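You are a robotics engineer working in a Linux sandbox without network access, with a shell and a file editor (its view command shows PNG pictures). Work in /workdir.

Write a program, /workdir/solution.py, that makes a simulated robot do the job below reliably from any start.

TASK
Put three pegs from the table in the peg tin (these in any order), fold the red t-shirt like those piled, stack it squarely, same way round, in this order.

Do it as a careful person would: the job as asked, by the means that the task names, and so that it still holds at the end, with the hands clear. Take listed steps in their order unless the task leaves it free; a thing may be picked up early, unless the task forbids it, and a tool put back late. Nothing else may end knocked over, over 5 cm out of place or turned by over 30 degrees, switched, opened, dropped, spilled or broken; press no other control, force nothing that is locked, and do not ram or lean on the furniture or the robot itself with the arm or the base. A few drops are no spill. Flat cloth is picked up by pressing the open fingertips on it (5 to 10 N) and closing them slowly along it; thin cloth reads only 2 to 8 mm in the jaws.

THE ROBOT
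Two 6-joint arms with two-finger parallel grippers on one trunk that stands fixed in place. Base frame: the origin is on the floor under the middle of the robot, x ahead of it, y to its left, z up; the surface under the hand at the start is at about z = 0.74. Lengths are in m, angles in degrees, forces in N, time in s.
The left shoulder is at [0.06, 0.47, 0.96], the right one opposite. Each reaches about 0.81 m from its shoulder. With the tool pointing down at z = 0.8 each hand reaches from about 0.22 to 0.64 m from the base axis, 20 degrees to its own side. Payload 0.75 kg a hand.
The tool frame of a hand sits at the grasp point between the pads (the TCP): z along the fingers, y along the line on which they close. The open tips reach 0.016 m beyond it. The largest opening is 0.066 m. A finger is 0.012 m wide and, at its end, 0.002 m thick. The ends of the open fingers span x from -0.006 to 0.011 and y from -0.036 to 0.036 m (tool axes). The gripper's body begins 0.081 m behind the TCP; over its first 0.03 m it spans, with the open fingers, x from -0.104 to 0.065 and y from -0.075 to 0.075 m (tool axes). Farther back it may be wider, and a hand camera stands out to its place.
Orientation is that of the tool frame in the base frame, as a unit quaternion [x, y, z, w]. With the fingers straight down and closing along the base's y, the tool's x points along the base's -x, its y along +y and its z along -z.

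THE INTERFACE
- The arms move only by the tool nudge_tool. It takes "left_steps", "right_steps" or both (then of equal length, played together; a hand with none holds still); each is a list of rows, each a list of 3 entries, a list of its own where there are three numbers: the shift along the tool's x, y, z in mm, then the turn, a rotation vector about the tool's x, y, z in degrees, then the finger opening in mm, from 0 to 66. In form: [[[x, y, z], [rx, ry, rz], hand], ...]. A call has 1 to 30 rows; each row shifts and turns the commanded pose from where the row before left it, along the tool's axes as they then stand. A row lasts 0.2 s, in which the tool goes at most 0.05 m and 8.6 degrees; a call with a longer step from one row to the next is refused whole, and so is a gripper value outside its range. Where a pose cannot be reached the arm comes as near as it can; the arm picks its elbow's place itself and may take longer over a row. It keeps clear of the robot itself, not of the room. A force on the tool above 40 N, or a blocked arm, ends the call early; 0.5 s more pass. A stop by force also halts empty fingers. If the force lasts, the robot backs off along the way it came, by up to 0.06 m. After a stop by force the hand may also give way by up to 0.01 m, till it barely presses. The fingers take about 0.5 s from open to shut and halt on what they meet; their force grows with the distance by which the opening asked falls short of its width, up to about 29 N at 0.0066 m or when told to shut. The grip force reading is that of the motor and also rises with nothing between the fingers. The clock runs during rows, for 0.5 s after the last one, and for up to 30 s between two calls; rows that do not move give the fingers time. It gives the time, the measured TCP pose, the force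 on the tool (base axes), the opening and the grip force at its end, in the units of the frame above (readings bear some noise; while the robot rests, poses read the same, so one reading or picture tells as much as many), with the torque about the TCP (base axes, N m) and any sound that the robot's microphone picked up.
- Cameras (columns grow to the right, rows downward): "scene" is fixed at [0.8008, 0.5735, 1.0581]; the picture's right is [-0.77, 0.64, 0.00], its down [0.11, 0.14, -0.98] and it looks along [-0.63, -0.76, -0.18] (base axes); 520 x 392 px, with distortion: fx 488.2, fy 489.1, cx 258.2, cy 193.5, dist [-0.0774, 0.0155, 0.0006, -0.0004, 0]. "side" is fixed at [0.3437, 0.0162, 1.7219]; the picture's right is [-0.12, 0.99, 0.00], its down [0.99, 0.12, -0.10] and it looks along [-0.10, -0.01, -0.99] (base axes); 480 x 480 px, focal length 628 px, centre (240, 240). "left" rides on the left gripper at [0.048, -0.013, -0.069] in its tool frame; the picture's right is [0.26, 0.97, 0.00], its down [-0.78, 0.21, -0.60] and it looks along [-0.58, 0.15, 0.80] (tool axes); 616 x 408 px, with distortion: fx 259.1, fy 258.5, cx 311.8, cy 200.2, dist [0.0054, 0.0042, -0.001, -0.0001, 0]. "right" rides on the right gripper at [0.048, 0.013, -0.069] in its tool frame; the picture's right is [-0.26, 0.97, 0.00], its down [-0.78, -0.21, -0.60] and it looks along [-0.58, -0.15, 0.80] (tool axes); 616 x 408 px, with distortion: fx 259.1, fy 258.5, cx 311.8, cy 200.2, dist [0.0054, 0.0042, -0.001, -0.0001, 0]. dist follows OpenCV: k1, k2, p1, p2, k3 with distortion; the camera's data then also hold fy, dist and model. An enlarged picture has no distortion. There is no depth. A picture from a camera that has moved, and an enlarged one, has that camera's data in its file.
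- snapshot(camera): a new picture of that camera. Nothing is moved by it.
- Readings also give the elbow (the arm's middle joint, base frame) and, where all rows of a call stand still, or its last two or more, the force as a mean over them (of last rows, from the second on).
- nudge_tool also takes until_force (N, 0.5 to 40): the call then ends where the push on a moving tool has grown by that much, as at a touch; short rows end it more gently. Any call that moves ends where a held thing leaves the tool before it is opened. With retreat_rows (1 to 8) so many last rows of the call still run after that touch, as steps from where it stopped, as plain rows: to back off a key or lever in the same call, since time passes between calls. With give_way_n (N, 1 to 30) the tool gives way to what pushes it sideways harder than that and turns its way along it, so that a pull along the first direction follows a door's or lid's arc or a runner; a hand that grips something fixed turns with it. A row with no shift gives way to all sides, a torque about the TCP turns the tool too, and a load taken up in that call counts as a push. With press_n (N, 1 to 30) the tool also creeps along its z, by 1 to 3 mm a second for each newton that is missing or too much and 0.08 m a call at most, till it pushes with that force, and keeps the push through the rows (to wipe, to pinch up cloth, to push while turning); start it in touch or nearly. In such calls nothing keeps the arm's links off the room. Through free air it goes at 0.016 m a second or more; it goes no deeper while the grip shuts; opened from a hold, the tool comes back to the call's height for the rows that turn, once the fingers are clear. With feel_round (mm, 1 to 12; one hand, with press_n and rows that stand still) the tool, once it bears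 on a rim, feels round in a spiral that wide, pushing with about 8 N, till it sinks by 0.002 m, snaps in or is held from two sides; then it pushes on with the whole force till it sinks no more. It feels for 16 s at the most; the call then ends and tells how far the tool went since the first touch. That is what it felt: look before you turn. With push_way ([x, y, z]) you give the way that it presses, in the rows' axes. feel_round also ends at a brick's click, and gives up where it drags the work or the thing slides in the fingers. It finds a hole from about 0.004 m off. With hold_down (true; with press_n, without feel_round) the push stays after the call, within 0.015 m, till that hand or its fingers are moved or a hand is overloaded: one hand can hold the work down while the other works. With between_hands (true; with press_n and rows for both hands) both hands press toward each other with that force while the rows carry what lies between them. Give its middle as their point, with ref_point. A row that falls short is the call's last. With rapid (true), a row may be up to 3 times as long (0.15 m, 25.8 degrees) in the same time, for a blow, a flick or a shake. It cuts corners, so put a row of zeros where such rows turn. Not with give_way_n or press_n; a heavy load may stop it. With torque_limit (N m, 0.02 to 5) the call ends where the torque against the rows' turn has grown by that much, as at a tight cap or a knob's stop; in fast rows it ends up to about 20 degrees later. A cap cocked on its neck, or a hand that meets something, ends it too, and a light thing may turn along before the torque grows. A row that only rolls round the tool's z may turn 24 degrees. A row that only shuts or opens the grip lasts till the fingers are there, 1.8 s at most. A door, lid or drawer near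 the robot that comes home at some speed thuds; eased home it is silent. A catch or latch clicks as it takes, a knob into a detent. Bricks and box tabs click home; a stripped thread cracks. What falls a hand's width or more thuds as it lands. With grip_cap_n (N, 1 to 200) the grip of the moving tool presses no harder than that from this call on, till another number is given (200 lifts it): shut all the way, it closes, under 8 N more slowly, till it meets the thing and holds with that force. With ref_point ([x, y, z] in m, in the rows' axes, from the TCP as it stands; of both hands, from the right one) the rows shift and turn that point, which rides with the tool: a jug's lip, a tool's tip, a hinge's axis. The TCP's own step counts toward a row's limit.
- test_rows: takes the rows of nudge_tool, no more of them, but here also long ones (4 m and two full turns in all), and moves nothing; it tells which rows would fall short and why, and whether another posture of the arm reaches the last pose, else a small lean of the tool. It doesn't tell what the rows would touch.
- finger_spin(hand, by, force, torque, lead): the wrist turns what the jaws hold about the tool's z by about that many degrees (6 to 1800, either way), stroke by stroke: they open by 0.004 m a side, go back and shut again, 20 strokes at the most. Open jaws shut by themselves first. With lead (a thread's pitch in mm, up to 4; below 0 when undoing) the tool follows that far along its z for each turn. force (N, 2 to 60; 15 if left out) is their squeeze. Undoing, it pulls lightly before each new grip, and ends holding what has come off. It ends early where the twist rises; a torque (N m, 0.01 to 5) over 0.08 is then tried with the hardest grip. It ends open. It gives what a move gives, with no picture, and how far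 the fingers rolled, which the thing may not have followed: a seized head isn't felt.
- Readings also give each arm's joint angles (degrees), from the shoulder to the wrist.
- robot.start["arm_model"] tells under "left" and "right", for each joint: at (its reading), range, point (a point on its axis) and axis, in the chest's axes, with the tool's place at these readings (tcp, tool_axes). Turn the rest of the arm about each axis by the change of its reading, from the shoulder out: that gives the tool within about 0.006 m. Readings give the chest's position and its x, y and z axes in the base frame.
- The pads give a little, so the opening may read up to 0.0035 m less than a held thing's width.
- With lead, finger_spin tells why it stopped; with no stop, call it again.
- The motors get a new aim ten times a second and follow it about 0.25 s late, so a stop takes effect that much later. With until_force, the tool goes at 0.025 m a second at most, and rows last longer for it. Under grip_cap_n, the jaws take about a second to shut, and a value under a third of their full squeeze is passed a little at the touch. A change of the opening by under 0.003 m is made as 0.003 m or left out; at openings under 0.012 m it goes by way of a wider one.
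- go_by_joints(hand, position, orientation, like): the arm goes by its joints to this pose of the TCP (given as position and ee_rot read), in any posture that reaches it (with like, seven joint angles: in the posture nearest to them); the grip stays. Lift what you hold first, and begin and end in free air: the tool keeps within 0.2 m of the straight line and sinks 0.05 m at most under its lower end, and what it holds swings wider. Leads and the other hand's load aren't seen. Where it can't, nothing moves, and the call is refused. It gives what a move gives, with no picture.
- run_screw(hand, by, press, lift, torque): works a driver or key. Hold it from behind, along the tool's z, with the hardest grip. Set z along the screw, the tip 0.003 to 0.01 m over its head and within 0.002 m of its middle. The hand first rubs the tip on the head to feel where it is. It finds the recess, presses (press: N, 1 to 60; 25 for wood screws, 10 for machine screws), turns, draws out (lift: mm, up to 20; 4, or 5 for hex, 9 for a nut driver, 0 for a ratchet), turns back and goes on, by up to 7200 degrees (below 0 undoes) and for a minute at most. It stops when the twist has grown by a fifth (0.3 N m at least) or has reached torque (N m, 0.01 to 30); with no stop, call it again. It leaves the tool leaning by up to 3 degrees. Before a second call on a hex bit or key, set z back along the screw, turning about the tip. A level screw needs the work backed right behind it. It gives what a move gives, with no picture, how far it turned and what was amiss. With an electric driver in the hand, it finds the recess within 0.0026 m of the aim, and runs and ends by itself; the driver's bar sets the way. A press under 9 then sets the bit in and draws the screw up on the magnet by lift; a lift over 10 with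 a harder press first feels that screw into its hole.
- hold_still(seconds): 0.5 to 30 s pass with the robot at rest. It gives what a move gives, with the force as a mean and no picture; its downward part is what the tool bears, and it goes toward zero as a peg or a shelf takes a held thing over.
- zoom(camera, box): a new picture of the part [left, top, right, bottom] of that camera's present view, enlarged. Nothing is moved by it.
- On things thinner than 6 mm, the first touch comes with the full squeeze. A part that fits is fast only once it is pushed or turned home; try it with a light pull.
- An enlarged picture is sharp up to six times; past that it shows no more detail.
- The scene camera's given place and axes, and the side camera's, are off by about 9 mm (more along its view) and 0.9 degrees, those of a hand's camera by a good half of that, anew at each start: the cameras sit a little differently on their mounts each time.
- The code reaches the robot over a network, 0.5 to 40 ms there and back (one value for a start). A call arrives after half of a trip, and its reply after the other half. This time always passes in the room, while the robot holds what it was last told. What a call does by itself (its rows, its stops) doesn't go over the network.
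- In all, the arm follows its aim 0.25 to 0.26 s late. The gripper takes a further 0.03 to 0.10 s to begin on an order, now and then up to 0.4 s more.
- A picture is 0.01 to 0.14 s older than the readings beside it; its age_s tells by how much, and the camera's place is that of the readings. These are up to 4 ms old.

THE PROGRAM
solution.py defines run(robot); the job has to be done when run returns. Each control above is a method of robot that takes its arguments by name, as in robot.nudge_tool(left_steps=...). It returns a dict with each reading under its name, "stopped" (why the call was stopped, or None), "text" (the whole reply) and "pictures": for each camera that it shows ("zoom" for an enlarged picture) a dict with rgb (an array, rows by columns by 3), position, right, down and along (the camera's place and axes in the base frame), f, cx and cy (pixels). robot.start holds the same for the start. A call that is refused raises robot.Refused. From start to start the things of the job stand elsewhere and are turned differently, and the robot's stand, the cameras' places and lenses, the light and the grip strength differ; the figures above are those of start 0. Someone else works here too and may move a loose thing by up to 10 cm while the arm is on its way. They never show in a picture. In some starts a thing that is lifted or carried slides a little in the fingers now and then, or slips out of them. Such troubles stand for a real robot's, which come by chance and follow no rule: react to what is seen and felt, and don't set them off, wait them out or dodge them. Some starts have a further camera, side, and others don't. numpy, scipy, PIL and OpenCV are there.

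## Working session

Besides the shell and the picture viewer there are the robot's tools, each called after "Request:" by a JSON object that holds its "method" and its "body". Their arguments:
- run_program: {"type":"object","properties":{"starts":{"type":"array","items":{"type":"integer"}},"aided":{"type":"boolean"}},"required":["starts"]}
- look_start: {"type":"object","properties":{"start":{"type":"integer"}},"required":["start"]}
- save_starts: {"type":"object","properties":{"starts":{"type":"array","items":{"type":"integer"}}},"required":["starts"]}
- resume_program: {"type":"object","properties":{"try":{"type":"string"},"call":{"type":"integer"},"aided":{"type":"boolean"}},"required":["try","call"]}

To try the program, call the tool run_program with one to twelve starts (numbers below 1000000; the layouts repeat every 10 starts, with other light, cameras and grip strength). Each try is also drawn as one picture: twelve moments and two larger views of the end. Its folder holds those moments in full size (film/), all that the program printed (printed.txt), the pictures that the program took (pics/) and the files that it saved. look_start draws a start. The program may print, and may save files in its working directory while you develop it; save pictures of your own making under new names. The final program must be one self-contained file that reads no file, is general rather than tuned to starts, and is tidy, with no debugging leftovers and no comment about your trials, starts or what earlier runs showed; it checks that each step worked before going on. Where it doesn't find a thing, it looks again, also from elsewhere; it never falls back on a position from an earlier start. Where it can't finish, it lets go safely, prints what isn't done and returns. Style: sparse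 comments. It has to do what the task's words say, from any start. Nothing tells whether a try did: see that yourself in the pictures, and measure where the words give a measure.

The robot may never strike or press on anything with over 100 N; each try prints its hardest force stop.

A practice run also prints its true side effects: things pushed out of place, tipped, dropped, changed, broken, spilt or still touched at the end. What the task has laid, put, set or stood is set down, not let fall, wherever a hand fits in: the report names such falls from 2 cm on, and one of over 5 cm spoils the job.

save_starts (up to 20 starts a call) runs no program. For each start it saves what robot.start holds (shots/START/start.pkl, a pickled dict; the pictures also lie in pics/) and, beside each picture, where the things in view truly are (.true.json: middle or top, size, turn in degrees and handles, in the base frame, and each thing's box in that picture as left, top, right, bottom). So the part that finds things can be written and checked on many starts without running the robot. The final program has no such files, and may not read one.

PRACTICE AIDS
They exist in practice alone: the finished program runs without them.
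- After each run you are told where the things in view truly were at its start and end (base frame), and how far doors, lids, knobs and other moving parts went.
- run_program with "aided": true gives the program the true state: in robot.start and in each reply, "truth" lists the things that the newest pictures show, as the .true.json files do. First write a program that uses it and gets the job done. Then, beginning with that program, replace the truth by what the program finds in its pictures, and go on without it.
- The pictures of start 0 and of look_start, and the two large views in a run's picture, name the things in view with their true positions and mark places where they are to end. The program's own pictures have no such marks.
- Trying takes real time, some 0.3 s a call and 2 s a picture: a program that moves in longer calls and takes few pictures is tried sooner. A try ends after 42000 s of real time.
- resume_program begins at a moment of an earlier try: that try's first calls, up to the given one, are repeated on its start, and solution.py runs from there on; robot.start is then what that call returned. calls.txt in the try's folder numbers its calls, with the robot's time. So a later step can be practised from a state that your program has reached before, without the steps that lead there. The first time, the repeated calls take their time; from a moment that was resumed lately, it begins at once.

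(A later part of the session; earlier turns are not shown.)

```bash
cd /workdir && cat src/c_pegs.py
```

```text
# ---------------------------------------------------------------- the table's things

TOUR = [{"left": (0.26, 0.15, 1.07, 0, -8), "right": (0.26, -0.15, 1.07, 0, -8)},
        {"left": (0.33, 0.28, 1.00, -65, 0), "right": (0.30, -0.42, 1.04, 0, -15)},
        {"left": (0.47, 0.16, 1.00, -90, 5), "right": (0.46, -0.36, 1.03, 60, 0)},
        {"left": (0.42, 0.12, 0.95, -30, 0), "right": (0.40, -0.20, 1.00, -45, 0)},
        {"left": (0.30, 0.24, 1.08, -30, -12), "right": (0.42, -0.26, 1.03, 15, -18)}]
OVERVIEW = {"left": (0.27, 0.11, 1.07, 0, -8), "right": (0.27, -0.23, 1.07, 0, -8)}


class Room:
    """The robot and what it knows of the table."""

    def __init__(self, robot):
        self.body = Body(robot)
        self.table = self.pile = self.pile_home = self.tin = self.tin_view = self.tin_home = None
        self.pegs = []
        self.skew = np.zeros(3)

    def survey(self):
        body = self.body
        body.move(leg(grip=dict.fromkeys(HANDS, OPEN), rows=2))
        views = body.look()
        for shift in (0, 0.06, -0.03):
            for stop in TOUR:
                body.move(leg({h: pose((x + shift, y), z - abs(shift), yaw, lean)
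                               for h, (x, y, z, yaw, lean) in stop.items()}, dict.fromkeys(HANDS, OPEN)))
                views += body.look()
            if calibrate(list(body.arm.values()), views):
                self.table = find_table(views)
                self.pile = find_pile(views, self.table)
                self.tin = find_tin(views, self.table)
                if self.pile is not None and self.tin is not None:
                    self.pegs = find_pegs(views, self.tin, self.free())
                    return
            views = views[-4:]
        raise GiveUp("the tin and the pile weren't found")

    def free(self):
        return self.table & ~grow(self.pile.mask, 9)

    def lookout(self, hand, xy, turn=0.0):
        """A pose from which the hand's camera sees that spot between the open fingers."""
        arm = self.body.arm[hand]
        yaw = arm.heading(xy) + turn
        for back in np.arange(0.1, 0.6, 0.03):
            lean = np.clip(np.degrees(np.arctan2(back, 0.33)) - 32, -15, 20)
            p = pose(xy[:2] - back * way(yaw), TABLE + 0.28, yaw, lean)
            p[0] = max(p[0], 0.25)
            if arm.reaches(p):
                break
        return p

    def stand_by(self, xy):
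        """A pose for the left hand from which it watches the right one work."""
        place = np.array([0.3 + 0.4 * max(xy[0] - 0.3, 0), max(xy[1] + 0.3, 0.17)])
        return pose(place, TABLE + 0.3, bearing(xy[:2] - place), 0)

    def look_from(self, poses):
        self.body.travel(poses, {h: OPEN for h in poses if self.body.grip[h] > 0})
        return self.body.look()

    def update_tin(self, views):
        tin = find_tin(views, self.table & (norm(SPOTS - self.tin[:2]) < 0.16))
        if tin is not None:
            self.tin = np.r_[tin[:2], wrap(tin[2], self.tin[2], 180)]
        return tin is not None

    def seek_tin(self):
        views = []
        for turn in (0, -40, 40):
            before = self.tin
            views += self.look_from({"right": self.lookout("right", self.tin, turn), "left": self.stand_by(self.tin)})
            self.tin_view = views[-2]
            if self.update_tin(views) and (norm(self.tin[:2] - before[:2]) < 0.02 or turn):
                return views
        self.survey()
        return views

    # ------------------------------------------------------------ pegs

    def stow_pegs(self, count=3):
        self.seek_tin()
        spare = max(len(self.pegs) - count, 0)
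        slots, missed, checked = [], [], False
        for _ in range(6 * count):
            if not self.pegs or len(slots) >= count and len(self.pegs) <= spare:
                if checked:
                    break
                self.seek_pegs(thorough=len(slots) < count)
                checked = True
                continue
            peg = min(self.pegs, key=lambda p: (sum(norm(p[:2] - m[:2]) < 0.03 for m in missed),
                                                -self.finger_room(p), norm(p[:2] - self.tin[:2])))
            self.pegs = [p for p in self.pegs if p is not peg]
            held, checked = self.pick_peg(peg, self.peg_slot(slots)[0]), False
            if held is None or not self.place_peg(held, slots):
                missed.append(peg)
                self.seek_pegs()
                self.pegs = [p for p in self.pegs if sum(norm(p[:2] - m[:2]) < 0.03 for m in missed) < 4]
        return len(slots) >= count and len(self.pegs) <= spare or checked and not self.pegs and bool(missed)

    def seek_pegs(self, thorough=False):
        views = self.seek_tin()
        for stop in TOUR if thorough else [OVERVIEW]:
            views += self.look_from({h: pose((x, y), z, yaw, lean) for h, (x, y, z, yaw, lean) in stop.items()})
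        self.pegs = find_pegs(views, self.tin, self.free())

    def finger_room(self, peg):
        fingers = to_table(peg, [[0, 0.02], [0, -0.02]])
        gaps = [-box_depth(to_thing(p, fingers), *PEG[:2]).max() for p in self.pegs if p is not peg]
        return min(gaps + [-box_depth(to_thing(self.tin, fingers), *TIN[:2]).max() - 0.01, 0.015])

    def peg_slot(self, taken):
        """The best pose to let a peg go in, and its place in the tin, beside those taken."""
        arm, inner = self.body.arm["right"], TIN[:2] - 0.01
        body = lattice(PEG[0], PEG[1], 0.018)
        best = -np.inf, None, None
        for angle in range(0, 360, 15):
            yaw = wrap(self.tin[2] + angle)
            least = arm.leaning(self.tin[:2] - 0.02 * way(yaw), TIN_FLOOR + 0.01, yaw)
            if least is None or abs(wrap(yaw - arm.heading(self.tin))) > 100:
                continue
            for xy in lattice(0.048, 0.048, 0.008):
                slot = np.r_[xy, angle]
                points = to_table(slot, body)
                score = min(box_depth(points, *inner).min(), 0.012)
                for other in taken:
                    score -= 0.3 * max(box_depth(to_thing(other, points), *PEG[:2]).max() + 0.004, 0)
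                    score -= 0.3 * max(0.022 - norm(other[:2] - xy), 0)
                if len(taken) < 2:
                    score += 0.15 * min(abs(to_thing(slot, [0, 0])[1]), 0.021)
                if score < best[0]:
                    continue
                p = arm.leaning(to_table(self.tin, xy), TIN_FLOOR + 0.01, yaw, norm(least[4:]))
                if p is not None:
                    lean = norm(p[4:])
                    back = 0.028 * np.tan(np.radians(lean)) + 0.01
                    fingers = to_table(slot, [[-back, 0.024], [-back, -0.024], [0.01, 0.024], [0.01, -0.024]])
                    score += min(box_depth(fingers, *inner).min() - 0.004, 0) - 0.0002 * lean
                    if score > best[0]:
                        best = score, p, slot
        if best[1] is None:
            raise GiveUp("the tin is out of reach")
        return best[1:]

    def peg_grip(self, peg, lean):
        """A clear pose to take the peg in, leaning as nearly as may be as it will over the tin."""
        arm = self.body.arm["right"]
        yaw = wrap(peg[2], arm.heading(peg), 180)
        leans = [t * way(yaw) for t in (25, 15) if t < lean + 5] + [(0, 0)]
        for tilt in leans + [(-10, 0), (-20, 0), (-30, 0)]:
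            p = np.r_[peg[:2], TABLE, yaw, tilt]
            p[4:] = arm.eased(p - [0.008, 0, 0, 0, 0, 0])[4:]
            p[2] += 0.005 + abs(to_thing([0, 0, yaw], p[4:])) @ [0.00014, 0.00022]
            lower = p - [0.008, 0, 0.01, 0, 0, 0]
            if arm.reaches(p) and self.body.can(leg({"right": raised(lower, TABLE + 0.1)}), leg({"right": lower})):
                return p
        return None

    def pick_peg(self, peg, slot):
        """Takes the peg up; gives the lean that it is held with, or None."""
        body = self.body
        if body.aim("right")[2] < TABLE + 0.09:
            body.move(leg({"right": raised(body.aim("right"), TABLE + 0.1)}))
        grip = self.peg_grip(peg, norm(slot[4:]))
        if grip is None:
            return None
        body.travel({"right": raised(grip, TABLE + 0.07), "left": self.stand_by(self.tin)}, {"right": OPEN})
        for look in range(5):
            seen = find_pegs(body.look(["right"]), self.tin, self.free(), peg)
            if not seen or abs(wrap(seen[0][2] - grip[3], 0, 180)) > 25 or look == 4:
                return None
            peg, before = seen[0], peg
            grip = np.r_[peg[:2], grip[2], wrap(peg[2], grip[3], 180), grip[4:]]
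            if look and norm(peg[:2] - before[:2]) < 0.005:
                break
            body.move(leg({"right": raised(grip, TABLE + 0.055)}, rows=2))
        grip += body.lag("right")
        arrived = body.move(leg({"right": grip + 0.024 * UP}, {"right": 36}, rows=2),
                            leg({"right": grip}, speed=0.05))
        if arrived and body.at("right")[2] < TABLE + 0.016:
            body.move(leg(grip={"right": 0}, rows=3), leg(rows=2), leg({"right": grip + 0.04 * UP}, speed=0.1))
            if 0.009 < body.width("right") < 0.026:
                return grip[4:] @ way(grip[3])
            body.move(leg({"right": grip + 0.004 * UP}, speed=0.1))
        body.move(leg(grip={"right": 36}))
        return None

    def place_peg(self, lean, slots):
        body = self.body
        for _ in range(3):
            goal, slot = self.peg_slot(slots)
            droop = PEG[0] / 2 * np.sin(np.radians(abs(norm(goal[4:]) - lean)))
            over = raised(goal, TABLE + TIN[2] + 0.035 + droop)
            way_there = np.linspace(body.aim("right"), over, 20)
            blocked = ((box_depth(to_thing(self.tin, way_there[:, :2]), *TIN[:2]) > -0.075)
                       | (sample(distance_to(self.pile.mask), way_there[:, :2]) < 0.075))
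            rise = way_there[max(blocked.argmax() - 1, 0)]
            low = max(body.aim("right")[2], TABLE + 0.04 + droop * blocked.argmax() / 20)
            body.move(leg({"right": raised(rise, low), "left": self.stand_by(self.tin)}),
                      leg({"right": raised(rise, over[2] + 0.01)}))
            if body.width("right") < 0.009 or tin_stays(self.tin_view, *body.look(["left"]), self.tin):
                break
            self.seek_tin()
        else:
            goal, slot = self.peg_slot(slots)
            over = raised(goal, over[2])
        body.move(leg({"right": over + 0.01 * UP}), leg({"right": over - 0.012 * UP}))
        if body.width("right") < 0.009:
            body.move(leg(grip={"right": 36}))
            return False
        goal = goal + 0.7 * droop * UP + body.lag("right")
        body.move(leg({"right": goal}, speed=0.06))
        body.move(leg(grip={"right": 1000 * body.width("right") + 9}), leg(rows=1),
                  leg({"right": raised(goal, TABLE + 0.11)}, speed=0.12))
        slots.append(slot)
        return True

    # ------------------------------------------------------------ the tin

    def tin_room(self, taken):
        """For each spot, the gap that the tin would leave there to what is taken."""
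        half = int(norm(TIN[:2]) / 2 / CELL) + 1
        offsets = CELL * np.moveaxis(np.mgrid[-half:half + 1, -half:half + 1], 0, -1)
        shape = box_depth(to_thing([0, 0, self.tin[2]], offsets), *TIN[:2], 0.012) > 0
        return distance_to(cv2.dilate(np.uint8(taken), np.uint8(shape)) > 0)

    def park_tin(self, area):
        """Slides the tin out of that area."""
        for _ in range(3):
            self.seek_tin()
            room = self.tin_room(area)
            if sample(room, self.tin[None, :2])[0] > 0:
                return
            if self.tin_home is None:
                self.tin_home = self.tin
            cost = (norm(SPOTS - self.tin[:2]) + 3 * np.maximum(self.body.arm["right"].radius(SPOTS) - 0.66, 0)
                    + 30 * np.maximum(0.012 - room, 0)
                    + 10 * np.maximum(0.045 - self.tin_room(self.pile.mask), 0)
                    + 50 * np.maximum(0.02 - self.tin_room(~self.table), 0))
            self.slide_tin(np.r_[spot(np.unravel_index(cost.argmin(), cost.shape)), self.tin[2]], self.pile.mask)

    def return_tin(self):
        for _ in range(4):
            if self.tin_home is None:
                break
            views = self.seek_tin()
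            taken = self.pile.mask | outline(views, "red", self.table, TABLE + 0.02)
            if norm(self.tin[:2] - self.tin_home[:2]) < 0.02 and abs(self.tin_home[2] - self.tin[2]) < 12:
                self.tin_home = None
            elif sample(self.tin_room(taken), self.tin_home[None, :2])[0] > 0:
                self.slide_tin(self.tin_home, taken)
            else:
                break
        return self.tin_home is None

    def slide_tin(self, goal, taken):
        body, arm = self.body, self.body.arm["right"]
        room = self.tin_room(taken)

        def route_cost(via):
            points = np.r_[np.linspace(self.tin[:2], via, 15), np.linspace(via, goal[:2], 15)]
            return (norm(via - self.tin[:2]) + norm(goal[:2] - via) + 0.1 * arm.radius(via)
                    + 20 * np.maximum(0.025 - sample(room, points), 0).mean())

        middle = (self.tin + goal) / 2
        route = [self.tin, np.r_[min(middle[:2] + lattice(0.24, 0.24, 0.02), key=route_cost), middle[2]], goal]
        grips = []
        for wall in (0, 90, 180, 270):
            out = TIN[wall % 180 // 90] / 2 - 0.002
            for along in (0, 0.015, -0.015, 0.03, -0.03):
                xy = to_table([0, 0, wall], [out, along])
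                yaw = wrap(self.tin[2] + wall + 90, arm.heading(self.tin), 180) - self.tin[2]
                for lean in range(0, 42, 4):
                    poses = [pose(to_table(p, xy), TABLE + TIN[2] - 0.016, p[2] + yaw, lean) for p in route]
                    if all(arm.reaches(p) for p in poses):
                        grips.append((lean + 150 * abs(along), poses))
                        break
        if not grips:
            raise GiveUp("the tin can't be reached to move it")
        first, via, last = min(grips, key=lambda g: g[0])[1]
        body.travel({"right": first + 0.04 * UP}, {"right": OPEN})
        before = self.tin
        if not tin_stays(self.tin_view, *body.look(["left"]), self.tin):
            return
        first = first + body.lag("right") + 0.004 * UP
        if body.move(leg({"right": first + 0.03 * UP}, {"right": 30}, rows=2), leg({"right": first}, speed=0.06)):
            body.move(leg(grip={"right": 0}, rows=3), leg(rows=2))
            if 0.001 < body.width("right") < 0.012:
                if body.move(leg({"right": via + 0.003 * UP}, speed=0.12), leg({"right": last + 0.003 * UP}, speed=0.12),
                             leg({"right": last})):
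                    self.tin = goal
                else:
                    self.tin = np.r_[body.at("right")[:2] + before[:2] - first[:2], before[2]]
        body.move(leg(grip={"right": 24}), leg({"right": raised(body.aim("right"), TABLE + 0.1)}, speed=0.12))

    # ------------------------------------------------------------ the pile

    def seek_pile(self):
        pile, views = self.pile, []
        for turn in (-35, 35, 0, -60):
            views += self.look_from({"right": self.lookout("right", pile.place, turn), "left": self.stand_by(pile.place)})
            if len(views) > 2 and pile.follow(views):
                return views
        raise GiveUp("the pile wasn't found again")

    def pile_lane(self, goal):
        """The area that the pile and the pushing hand take up on their way there."""
        corners = lattice(self.pile.length + 0.04, self.pile.width + 0.08, 0.05)
        points = np.concatenate([to_table(place, corners) for place in (self.pile.place, goal)])
        return filled(cv2.convexHull(np.float32(points))[:, 0])

    def pushes(self, places, step):
        """Pushes from the places, as rows of side, length and turn; where each ends; and its cost."""
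        strokes = np.mgrid[0:360:90, step:0.58:step, -24:25:4].reshape(3, -1).T
        side, length, turn = strokes[(abs(strokes[:, 2]) <= 220 * strokes[:, 1])
                                     & ((strokes[:, 0] % 180 > 0) | (strokes[:, 1] < 0.22))].T
        xy, angle = places[..., None, :2], places[..., None, 2]
        ends = np.concatenate([xy + length[:, None] * way(angle + side + turn / 2), (angle + turn)[..., None]], -1)
        depth = np.where(side % 180, self.pile.width, self.pile.length)[:, None] / 2
        first, last = way(angle + side), way(angle + side + turn)
        stretch = np.min([np.maximum(arm.radius(xy - (depth + back) * first), arm.radius(ends[..., :2] - (depth + back) * last))
                          for arm in self.body.arm.values() for back in (0.03, 0.09)], 0)
        awkward = ((stretch > 0.585) | ((xy - (depth + 0.03) * first)[..., 0] < BASE_EDGE)
                   | (ends[..., 0] < BASE_EDGE + 0.06))
        return np.c_[side, length, turn], ends, 0.2 + length + 1.2 * length ** 2 + 0.0003 * abs(turn) / length + 10 * awkward

    def push_poses(self, start, stroke, room):
        """A hand and its poses for that push, the first just short of the pile; None if neither can."""
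        pile, (side, length, turn) = self.pile, stroke
        tips = np.array([-(pile.width if side % 180 else pile.length) / 2 - 0.009, -0.009 * np.radians(turn) / length])
        places = [np.r_[start[:2] + t * length * way(start[2] + side + t * turn / 2), start[2] + side + t * turn]
                  for t in np.linspace(0, 1, 7)]
        taken = np.r_[to_thing([0, 0, side], lattice(pile.length, pile.width, 0.03)),
                      lattice(0.03, 0.08, 0.015) + tips - [0.025, 0]]
        gaps = [sample(room, to_table(place, taken)).min() for place in places]
        if gaps[0] <= 0 or min(gaps) < min(0.008, gaps[0] - 0.002):
            return None
        route = [np.r_[to_table(place, tips - [0.02 * (k == 0), 0]), place[2]] for k, place in enumerate(places)]
        for lean in (22, 16, 28, 34, 10, 5, 0):
            for hand in HANDS[::-1]:
                arm = self.body.arm[hand]
                for roll in (0, 180):
                    roll = wrap(route[0][2] + roll, arm.heading(route[0])) - route[0][2]
                    poses = [pose(p, TABLE + 0.009, p[2] + roll, lean, p[2]) for p in route]
                    if all(arm.reaches(p) and p[4] <= base_lean(p) for p in poses):
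                        return hand, poses
        return None

    def plan_push(self, start, goal, tolerance, room):
        """The first of one or two pushes that bring the pile nearer the goal: its end, hand and poses."""
        def miss(places, length=0.0):
            return 0.25 * np.maximum(norm((places - goal) / tolerance) - 0.6, 0) + 2 * np.maximum(length - 0.2, 0)

        strokes, ends, cost = self.pushes(start, 0.01)
        strokes, ends, cost = strokes[cost < 5], ends[cost < 5], cost[cost < 5]
        seconds, later, more = self.pushes(ends, 0.015)
        cost += np.minimum(miss(ends, strokes[:, 1]), (more + miss(later, seconds[:, 1])).min(1))
        for k in np.argsort(cost)[:400]:
            push = cost[k] < miss(start) and self.push_poses(start, strokes[k], room)
            if push:
                return ends[k], *push
        return None

    def slide_pile(self, goal, tolerance, taken=False):
        """Pushes the pile to the goal with open fingertips; gives how many tolerances off it is left."""
        body, pile = self.body, self.pile
        room = distance_to(taken | (box_depth(to_thing(self.tin, SPOTS), *TIN[:2]) > 0))
        for _ in range(7):
            push = self.plan_push(pile.place - self.skew, goal - self.skew, tolerance, room)
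            if push is None:
                break
            if self.pile_home is None:
                self.pile_home = pile.place
            end, hand, poses = push
            other = HANDS[hand == "left"]
            body.travel({hand: poses[0] + 0.02 * UP, other: pose((0.3, 0.3 * SIDE[other]), 1.05, 0)},
                        {hand: OPEN}, TABLE + 0.12)
            body.move(leg({hand: poses[0] + body.lag(hand)}, speed=0.08))
            for part in (poses[1:2], poses[2:4], poses[4:]):
                if not body.move(*[leg({hand: p + body.lag(hand)}, speed=0.1) for p in part]):
                    break
            here, back = body.aim(hand), np.r_[-0.02 * unit((poses[-1] - poses[-2])[:2]), 0.01, 0, 0, 0]
            body.move(leg({hand: here + back}, speed=0.1), leg({hand: here + 2 * back + 0.09 * UP}))
            pile.place = end + self.skew
            self.seek_pile()
            self.skew[2] = np.clip(pile.place[2] - end[2], -6, 6)
        return norm((pile.place - goal) / tolerance)

    def return_pile(self):
        return self.pile_home is None or self.slide_pile(self.pile_home, np.array([0.015, 0.015, 9])) < 2.5
```

```bash
cd /workdir && sed -n 1,260p src/d_shirt.py
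```

```text
# ---------------------------------------------------------------- the shirt

# Half the outline of a shirt that lies flat: along it from the collar's tips, and across.
HALF_SHIRT = np.array([(-0.007, 0), (0, 0.055), (-0.018, 0.07), (-0.046, 0.15), (-0.125, 0.22),
                       (-0.19, 0.19), (-0.175, 0.156), (-0.43, 0.156)])
SHIRT = np.r_[HALF_SHIRT[:0:-1] * [1, -1], HALF_SHIRT]
HEM, FLANK = HALF_SHIRT[-1]
COLLAR_X = 0.228


def shirt_depth(points):
    """How far inside the flat shirt's outline the points lie; below 0 outside."""
    place = np.array([0.7, 0.0, 0.0])
    shape = filled(to_table(place, SHIRT))
    return sample(distance_to(~shape) - distance_to(shape), to_table(place, points))


SHIRT_POINTS = lattice(0.5, 0.52, 0.004) + [HEM / 2, 0]
SHIRT_DEPTH = shirt_depth(SHIRT_POINTS)


class Cloth:
    """The red shirt's outline, from above."""

    def __init__(self, views, area, z, level):
        red, count = share(views, "red", z)
        self.mask = ndimage.binary_fill_holes(largest(grow(grow((red > level) & area, 1), -1)))
        self.points = SPOTS[self.mask]
        if len(self.points) * CELL ** 2 < 0.008:
            raise GiveUp("the red shirt wasn't found")
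        self.evidence = blur((2.0 * self.mask - 1) * (count > 0), 1.5)
        self.face_up = (share(views, "yellow", z)[0][grow(self.mask, -4)] > 0.5).sum() > 40

    def tip(self, direction, among=slice(None)):
        points = self.points[among]
        points = points if len(points) else self.points
        reach = points @ unit(direction)
        return points[reach > reach.max() - 0.003].mean(0)

    def depth(self, point, inward):
        """How far the point lies inside the edge, going that way into the cloth."""
        steps = np.arange(0, 0.07, 0.001)
        return steps[sample(np.float32(self.mask), point - steps[:, None] * inward) > 0.5].max(initial=0.01)

    def corners(self):
        """The corners of the largest triangle in the outline."""
        hull = cv2.convexHull(np.float32(self.points))[:, 0].astype(float)
        a, b = hull[:, None, None] - hull, hull[None, :, None] - hull
        area = a[..., 0] * b[..., 1] - a[..., 1] * b[..., 0]
        return hull[list(np.unravel_index(area.argmax(), area.shape))]

    def fit(self, place, part):
        """The place near this one at which that part of the flat shirt's outline fits best."""
        part = part & (abs(SHIRT_DEPTH) < 0.02)
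        middle = SHIRT_POINTS[part].mean(0)
        fitted, _ = refine(self.evidence, SHIRT_POINTS[part] - middle, np.sign(SHIRT_DEPTH[part]),
                           np.r_[to_table(place, middle), place[2]])
        return np.r_[to_table(fitted, -middle), fitted[2]]

    def locate(self):
        """The place of the collar's middle, with the angle from the hem toward it."""
        u, v = SHIRT_POINTS.T
        weights = np.sign(SHIRT_DEPTH) * (abs(SHIRT_DEPTH) < 0.025) * np.where(u < 0.85 * HEM, 0.4, 1)
        middle = np.array([HEM / 2, 0])
        rough, _ = search(self.evidence, SHIRT_POINTS - middle, weights + 0.2 * (SHIRT_DEPTH > 0),
                          range(-180, 180, 10), norm(SPOTS - self.points.mean(0)) < 0.1, 4)
        rough = np.r_[to_table(rough, -middle), rough[2]]
        collar = self.fit(rough, (u > -0.07) & (abs(v) < 0.13))
        hem = to_table(self.fit(rough, u < -0.24), [HEM, 0])
        return np.r_[collar[:2], bearing(collar[:2] - hem)]

    def locate_hem(self):
        """The same, going by the lower part alone."""
        lower = SHIRT_POINTS[:, 0] < -0.25
        band, middle = lower & (abs(SHIRT_DEPTH) < 0.025), np.array([-0.34, 0])
        rough, _ = search(self.evidence, SHIRT_POINTS[band] - middle, np.sign(SHIRT_DEPTH[band]),
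                          range(-180, 180, 6), self.mask, 3)
        return self.fit(np.r_[to_table(rough, -middle), rough[2]], lower)

    def misfit(self, place, below=0.0):
        """The area by which the outline differs from the flat shirt's, sleeves aside, as a share of that."""
        u, v = SHIRT_POINTS.T
        body = ((abs(v) < FLANK - 0.005) | (u < -0.22)) & (u < (below or 1))
        wrong = (2 * sample(np.float32(self.mask), to_table(place, SHIRT_POINTS)) - 1) * SHIRT_DEPTH < -0.003
        return (wrong & body).sum() / ((SHIRT_DEPTH > 0) & body).sum()

    def sleeves(self, place):
        """How far the shorter sleeve stands out from the body."""
        u, v = to_thing(place, self.points).T
        return min((side * v[u > -0.2]).max(initial=0) for side in (1, -1)) - FLANK


def dip(p, opening):
    """How far the lowest corner of the fingertips lies under the pose."""
    across, along, _ = frame(p)[1][2]
    return (0.0085 * abs(across) + opening / 2 * abs(along)) * UP


def shifted(p, xy, up=0.0):
    return p + np.r_[xy[0], xy[1], up, 0, 0, 0]


class Folder:
    """Spreads, folds and stacks the shirt."""

    def __init__(self, room):
        self.room, self.body = room, room.body
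        self.middle = min(0.006, SPOTS[room.table, 1].max() - 0.25)
        self.length, self.width = room.pile.length + 0.007, room.pile.width + 0.006
        self.cloth = self.place = None

    def make_room(self):
        room = self.room
        half = np.array([(0.2, 0.26), (0.66, 0.26), (0.74, 0.18)])
        room.park_tin(filled(np.r_[half, half[::-1] * [1, -1]] + [0, self.middle])
                      | room.pile_lane(np.array([0.35, self.middle, 0])))
        over = SPOTS[room.pile.mask, 1].max() - (self.middle - 0.24)
        if over > 0:
            room.seek_pile()
            room.slide_pile(room.pile.place + np.r_[(over + 0.035) * way(room.pile.place[2] - 90), 0], (0.03, 0.008, 10))

    def see(self, z=TABLE + 0.004, level=0.55):
        views = []
        for x, height in ((0.27, 1.07), (0.4, 1.04)):
            views += self.room.look_from({h: pose((x, self.middle + 0.14 * SIDE[h]), height, 0, -8) for h in HANDS})
        self.cloth = Cloth(views, self.room.table, z, level)

    def see_heap(self):
        room, views = self.room, []
        middle = self.cloth.points.mean(0)
        for turn in (0, -50):
            views += room.look_from({
                "left": pose(middle + 0.02 * way(turn), TABLE + 0.29, turn - 20, -20),
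                "right": pose((middle[0] + 0.002 * turn, middle[1] - 0.32), TABLE + 0.28, 80 + turn / 3, 0)})
        self.cloth = Cloth(views, room.table, TABLE + 0.006, 0.85)

    def outline(self):
        """The outline's points along and across the shirt."""
        return to_thing(self.place, self.cloth.points).T

    # ------------------------------------------------------------ taking hold and letting go

    def holds(self, hands=HANDS, least=0.0006):
        return all(least < self.body.width(h) < 0.012 for h in hands)

    def stances(self, wishes, slack=0):
        """Poses like those wished for that are in reach and keep the hands apart."""
        arms = self.body.arm
        poses = {h: arms[h].stance(p, slack) for h, p in wishes.items()}
        if len(poses) < 2 or hand_gap(*poses.values()) > 0.04:
            return poses
        inward = unit((wishes["right"] - wishes["left"])[:2])
        choices = [[arms[h].stance(p + np.r_[0, 0, 0, turn, SIDE[h] * apart * inward])
                    for turn in range(-slack, slack + 1, 10) for apart in (0, 9, 18, 30)] for h, p in wishes.items()]
        choices = [[(0.4 * abs(q[3] - p[3]) + norm(q[4:]) + 1.5 * abs(q[4:] @ way(q[3] + 90)), q) for q in options]
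                   for options, p in zip(choices, wishes.values())]
        for _, *poses in sorted(((a + b, p, q) for a, p in choices[0] for b, q in choices[1]), key=lambda pair: pair[0]):
            if hand_gap(*poses) > 0.04:
                return dict(zip(wishes, poses))
        return self.pair({h: p[:2] for h, p in wishes.items()}, wishes["left"][2], {h: p[3] for h, p in wishes.items()})

    def pair(self, spots, z, yaws):
        """Poses for both hands over the spots, leant apart as far as is needed."""
        inward = bearing(spots["right"] - spots["left"])
        for apart in range(0, 48, 4):
            poses = {h: arm.eased(pose(spots[h], z, yaws[h], SIDE[h] * apart, inward))
                     for h, arm in self.body.arm.items()}
            if hand_gap(*poses.values()) > 0.045:
                break
        return poses

    def take(self, edges, bite, opening, slack=0, yaws=None, hover=0.035, firm=0.0013):
        """Pinches up the edges, each a point and the way into the cloth; gives the poses held in, or None."""
        body, held = self.body, {}
        yaws = yaws or {h: wrap(bearing(inward) + 90, body.arm[h].heading(edge), 180)
                        for h, (edge, inward) in edges.items()}
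        poses = self.stances({h: pose(np.maximum(edge + bite * inward, [BASE_EDGE - 0.01, -1]), TABLE, yaws[h])
                              for h, (edge, inward) in edges.items()}, slack)
        for deeper in (0, 0.007, 0.014):
            starts, ends, wide = {}, {}, min(opening + 1.5 * deeper, OPEN / 1000)
            for h, (_, inward) in edges.items():
                if h not in held:
                    p = shifted(poses[h], deeper * inward + 0.005 * np.sin(200 * deeper) * way(poses[h][3]))
                    closing = way(p[3] + 90) * (way(p[3] + 90) @ inward) * wide / 2
                    starts[h] = shifted(p, -closing) + dip(p, wide)
                    ends[h] = shifted(p, -0.2 * closing) + dip(p, 0)
            over, grip = {h: p + hover * UP for h, p in starts.items()}, dict.fromkeys(starts, 1000 * wide)
            if deeper:
                body.move(leg({h: body.aim(h) + 0.006 * UP for h in over}, dict.fromkeys(over, 20), rows=2),
                          leg({h: p + 0.01 * UP for h, p in over.items()}, speed=0.12), leg(over, grip, rows=2))
            elif not body.travel(over, grip, TABLE + hover + 0.07):
                continue
            self.pinch(starts, ends)
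            held.update({h: p for h, p in ends.items() if self.holds([h], firm)})
            if len(held) == len(edges):
                return {h: held[h] for h in edges}
        self.let_go(dict.fromkeys(edges, (0, 0)))
        return None

    def pinch(self, starts, ends):
        """Presses the open fingertips down and shuts them, so that the outer one scoops up the edge."""
        body = self.body
        lag = {h: body.lag(h) for h in starts}
        press = {h: lag[h] - 0.0047 * (body.arm[h].radius(p) / 0.37) ** 1.3 * UP for h, p in starts.items()}
        body.move(leg({h: p + lag[h] + 0.01 * UP for h, p in starts.items()}, speed=0.12),
                  leg({h: p + press[h] for h, p in starts.items()}, speed=0.045))
        for _ in range(2):
            if body.move(leg({h: p + press[h] for h, p in ends.items()}, dict.fromkeys(ends, 0), rows=4),
                         leg({h: p + press[h] + 0.004 * UP for h, p in ends.items()}, rows=2)):
                break

    def let_go(self, onward):
        """Opens the hands and draws them on and up, so that what they held falls flat."""
        body = self.body
        here = {h: body.aim(h) for h in onward}
        grip = {h: min(1000 * body.width(h) + 19, OPEN) for h in onward}
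        for _ in range(2):
            if body.move(leg({h: p + 0.004 * UP for h, p in here.items()}, grip, rows=2),
                         leg({h: shifted(p, onward[h], 0.014) for h, p in here.items()}, speed=0.07, rows=2),
                         leg({h: shifted(p, onward[h], 0.085) for h, p in here.items()})):
                break

    def put_down(self, poses, onward):
        body = self.body
        body.move(leg({h: p + dip(p, 0) + body.lag(h) for h, p in poses.items()}, speed=0.08))
        held = self.holds(poses)
        self.let_go(onward)
        return held

    # ------------------------------------------------------------ spreading

    def spread(self):
        """Lays the shirt out flat and face down, with its collar toward the robot."""
        last = None
        for attempt in range(9):
            self.see()
            cloth = self.cloth
            place, by_hem = cloth.locate(), cloth.locate_hem()
            misfit = cloth.misfit(place)
            body_flat = misfit < 0.015 + 0.004 * attempt
            hem_alone = misfit > (0.05 if last == "shoulders" else 0.27) and cloth.misfit(by_hem, -0.25) < 0.03
            self.place = place = by_hem if hem_alone else place
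            ahead = way(place[2])[0]
            if misfit > 0.27 and not hem_alone:
                last = "heap" if self.open_heap(swap=last is None) else last
            elif ahead * (1 if cloth.face_up else -1) < -0.3:
                last = "heap"
                if self.heap_aside():
                    self.see()
                    self.open_heap(swap=True)
            elif (body_flat and ahead < -0.98 and not cloth.face_up and cloth.sleeves(place) > 0.03 - 0.003 * attempt
                  and abs(place[0] - COLLAR_X - 0.002) < 0.016 and abs(place[1] - self.middle) < 0.03):
                return
            else:
                ends = {"shoulders": self.shoulders(SHOULDER + 0.02 * (last == "shoulders")), "hem": self.hem_corners()}
                dull = "shoulders" if hem_alone or last == "shoulders" and not body_flat else "hem"
                last = min(ends, key=lambda end: max(self.stretch(ends[end]), 0.7) + 0.02 * (end == dull))
                (self.spread_by_hem if last == "hem" else self.spread_by_shoulders)(ends[last])
        raise GiveUp("the shirt couldn't be laid out flat")
```

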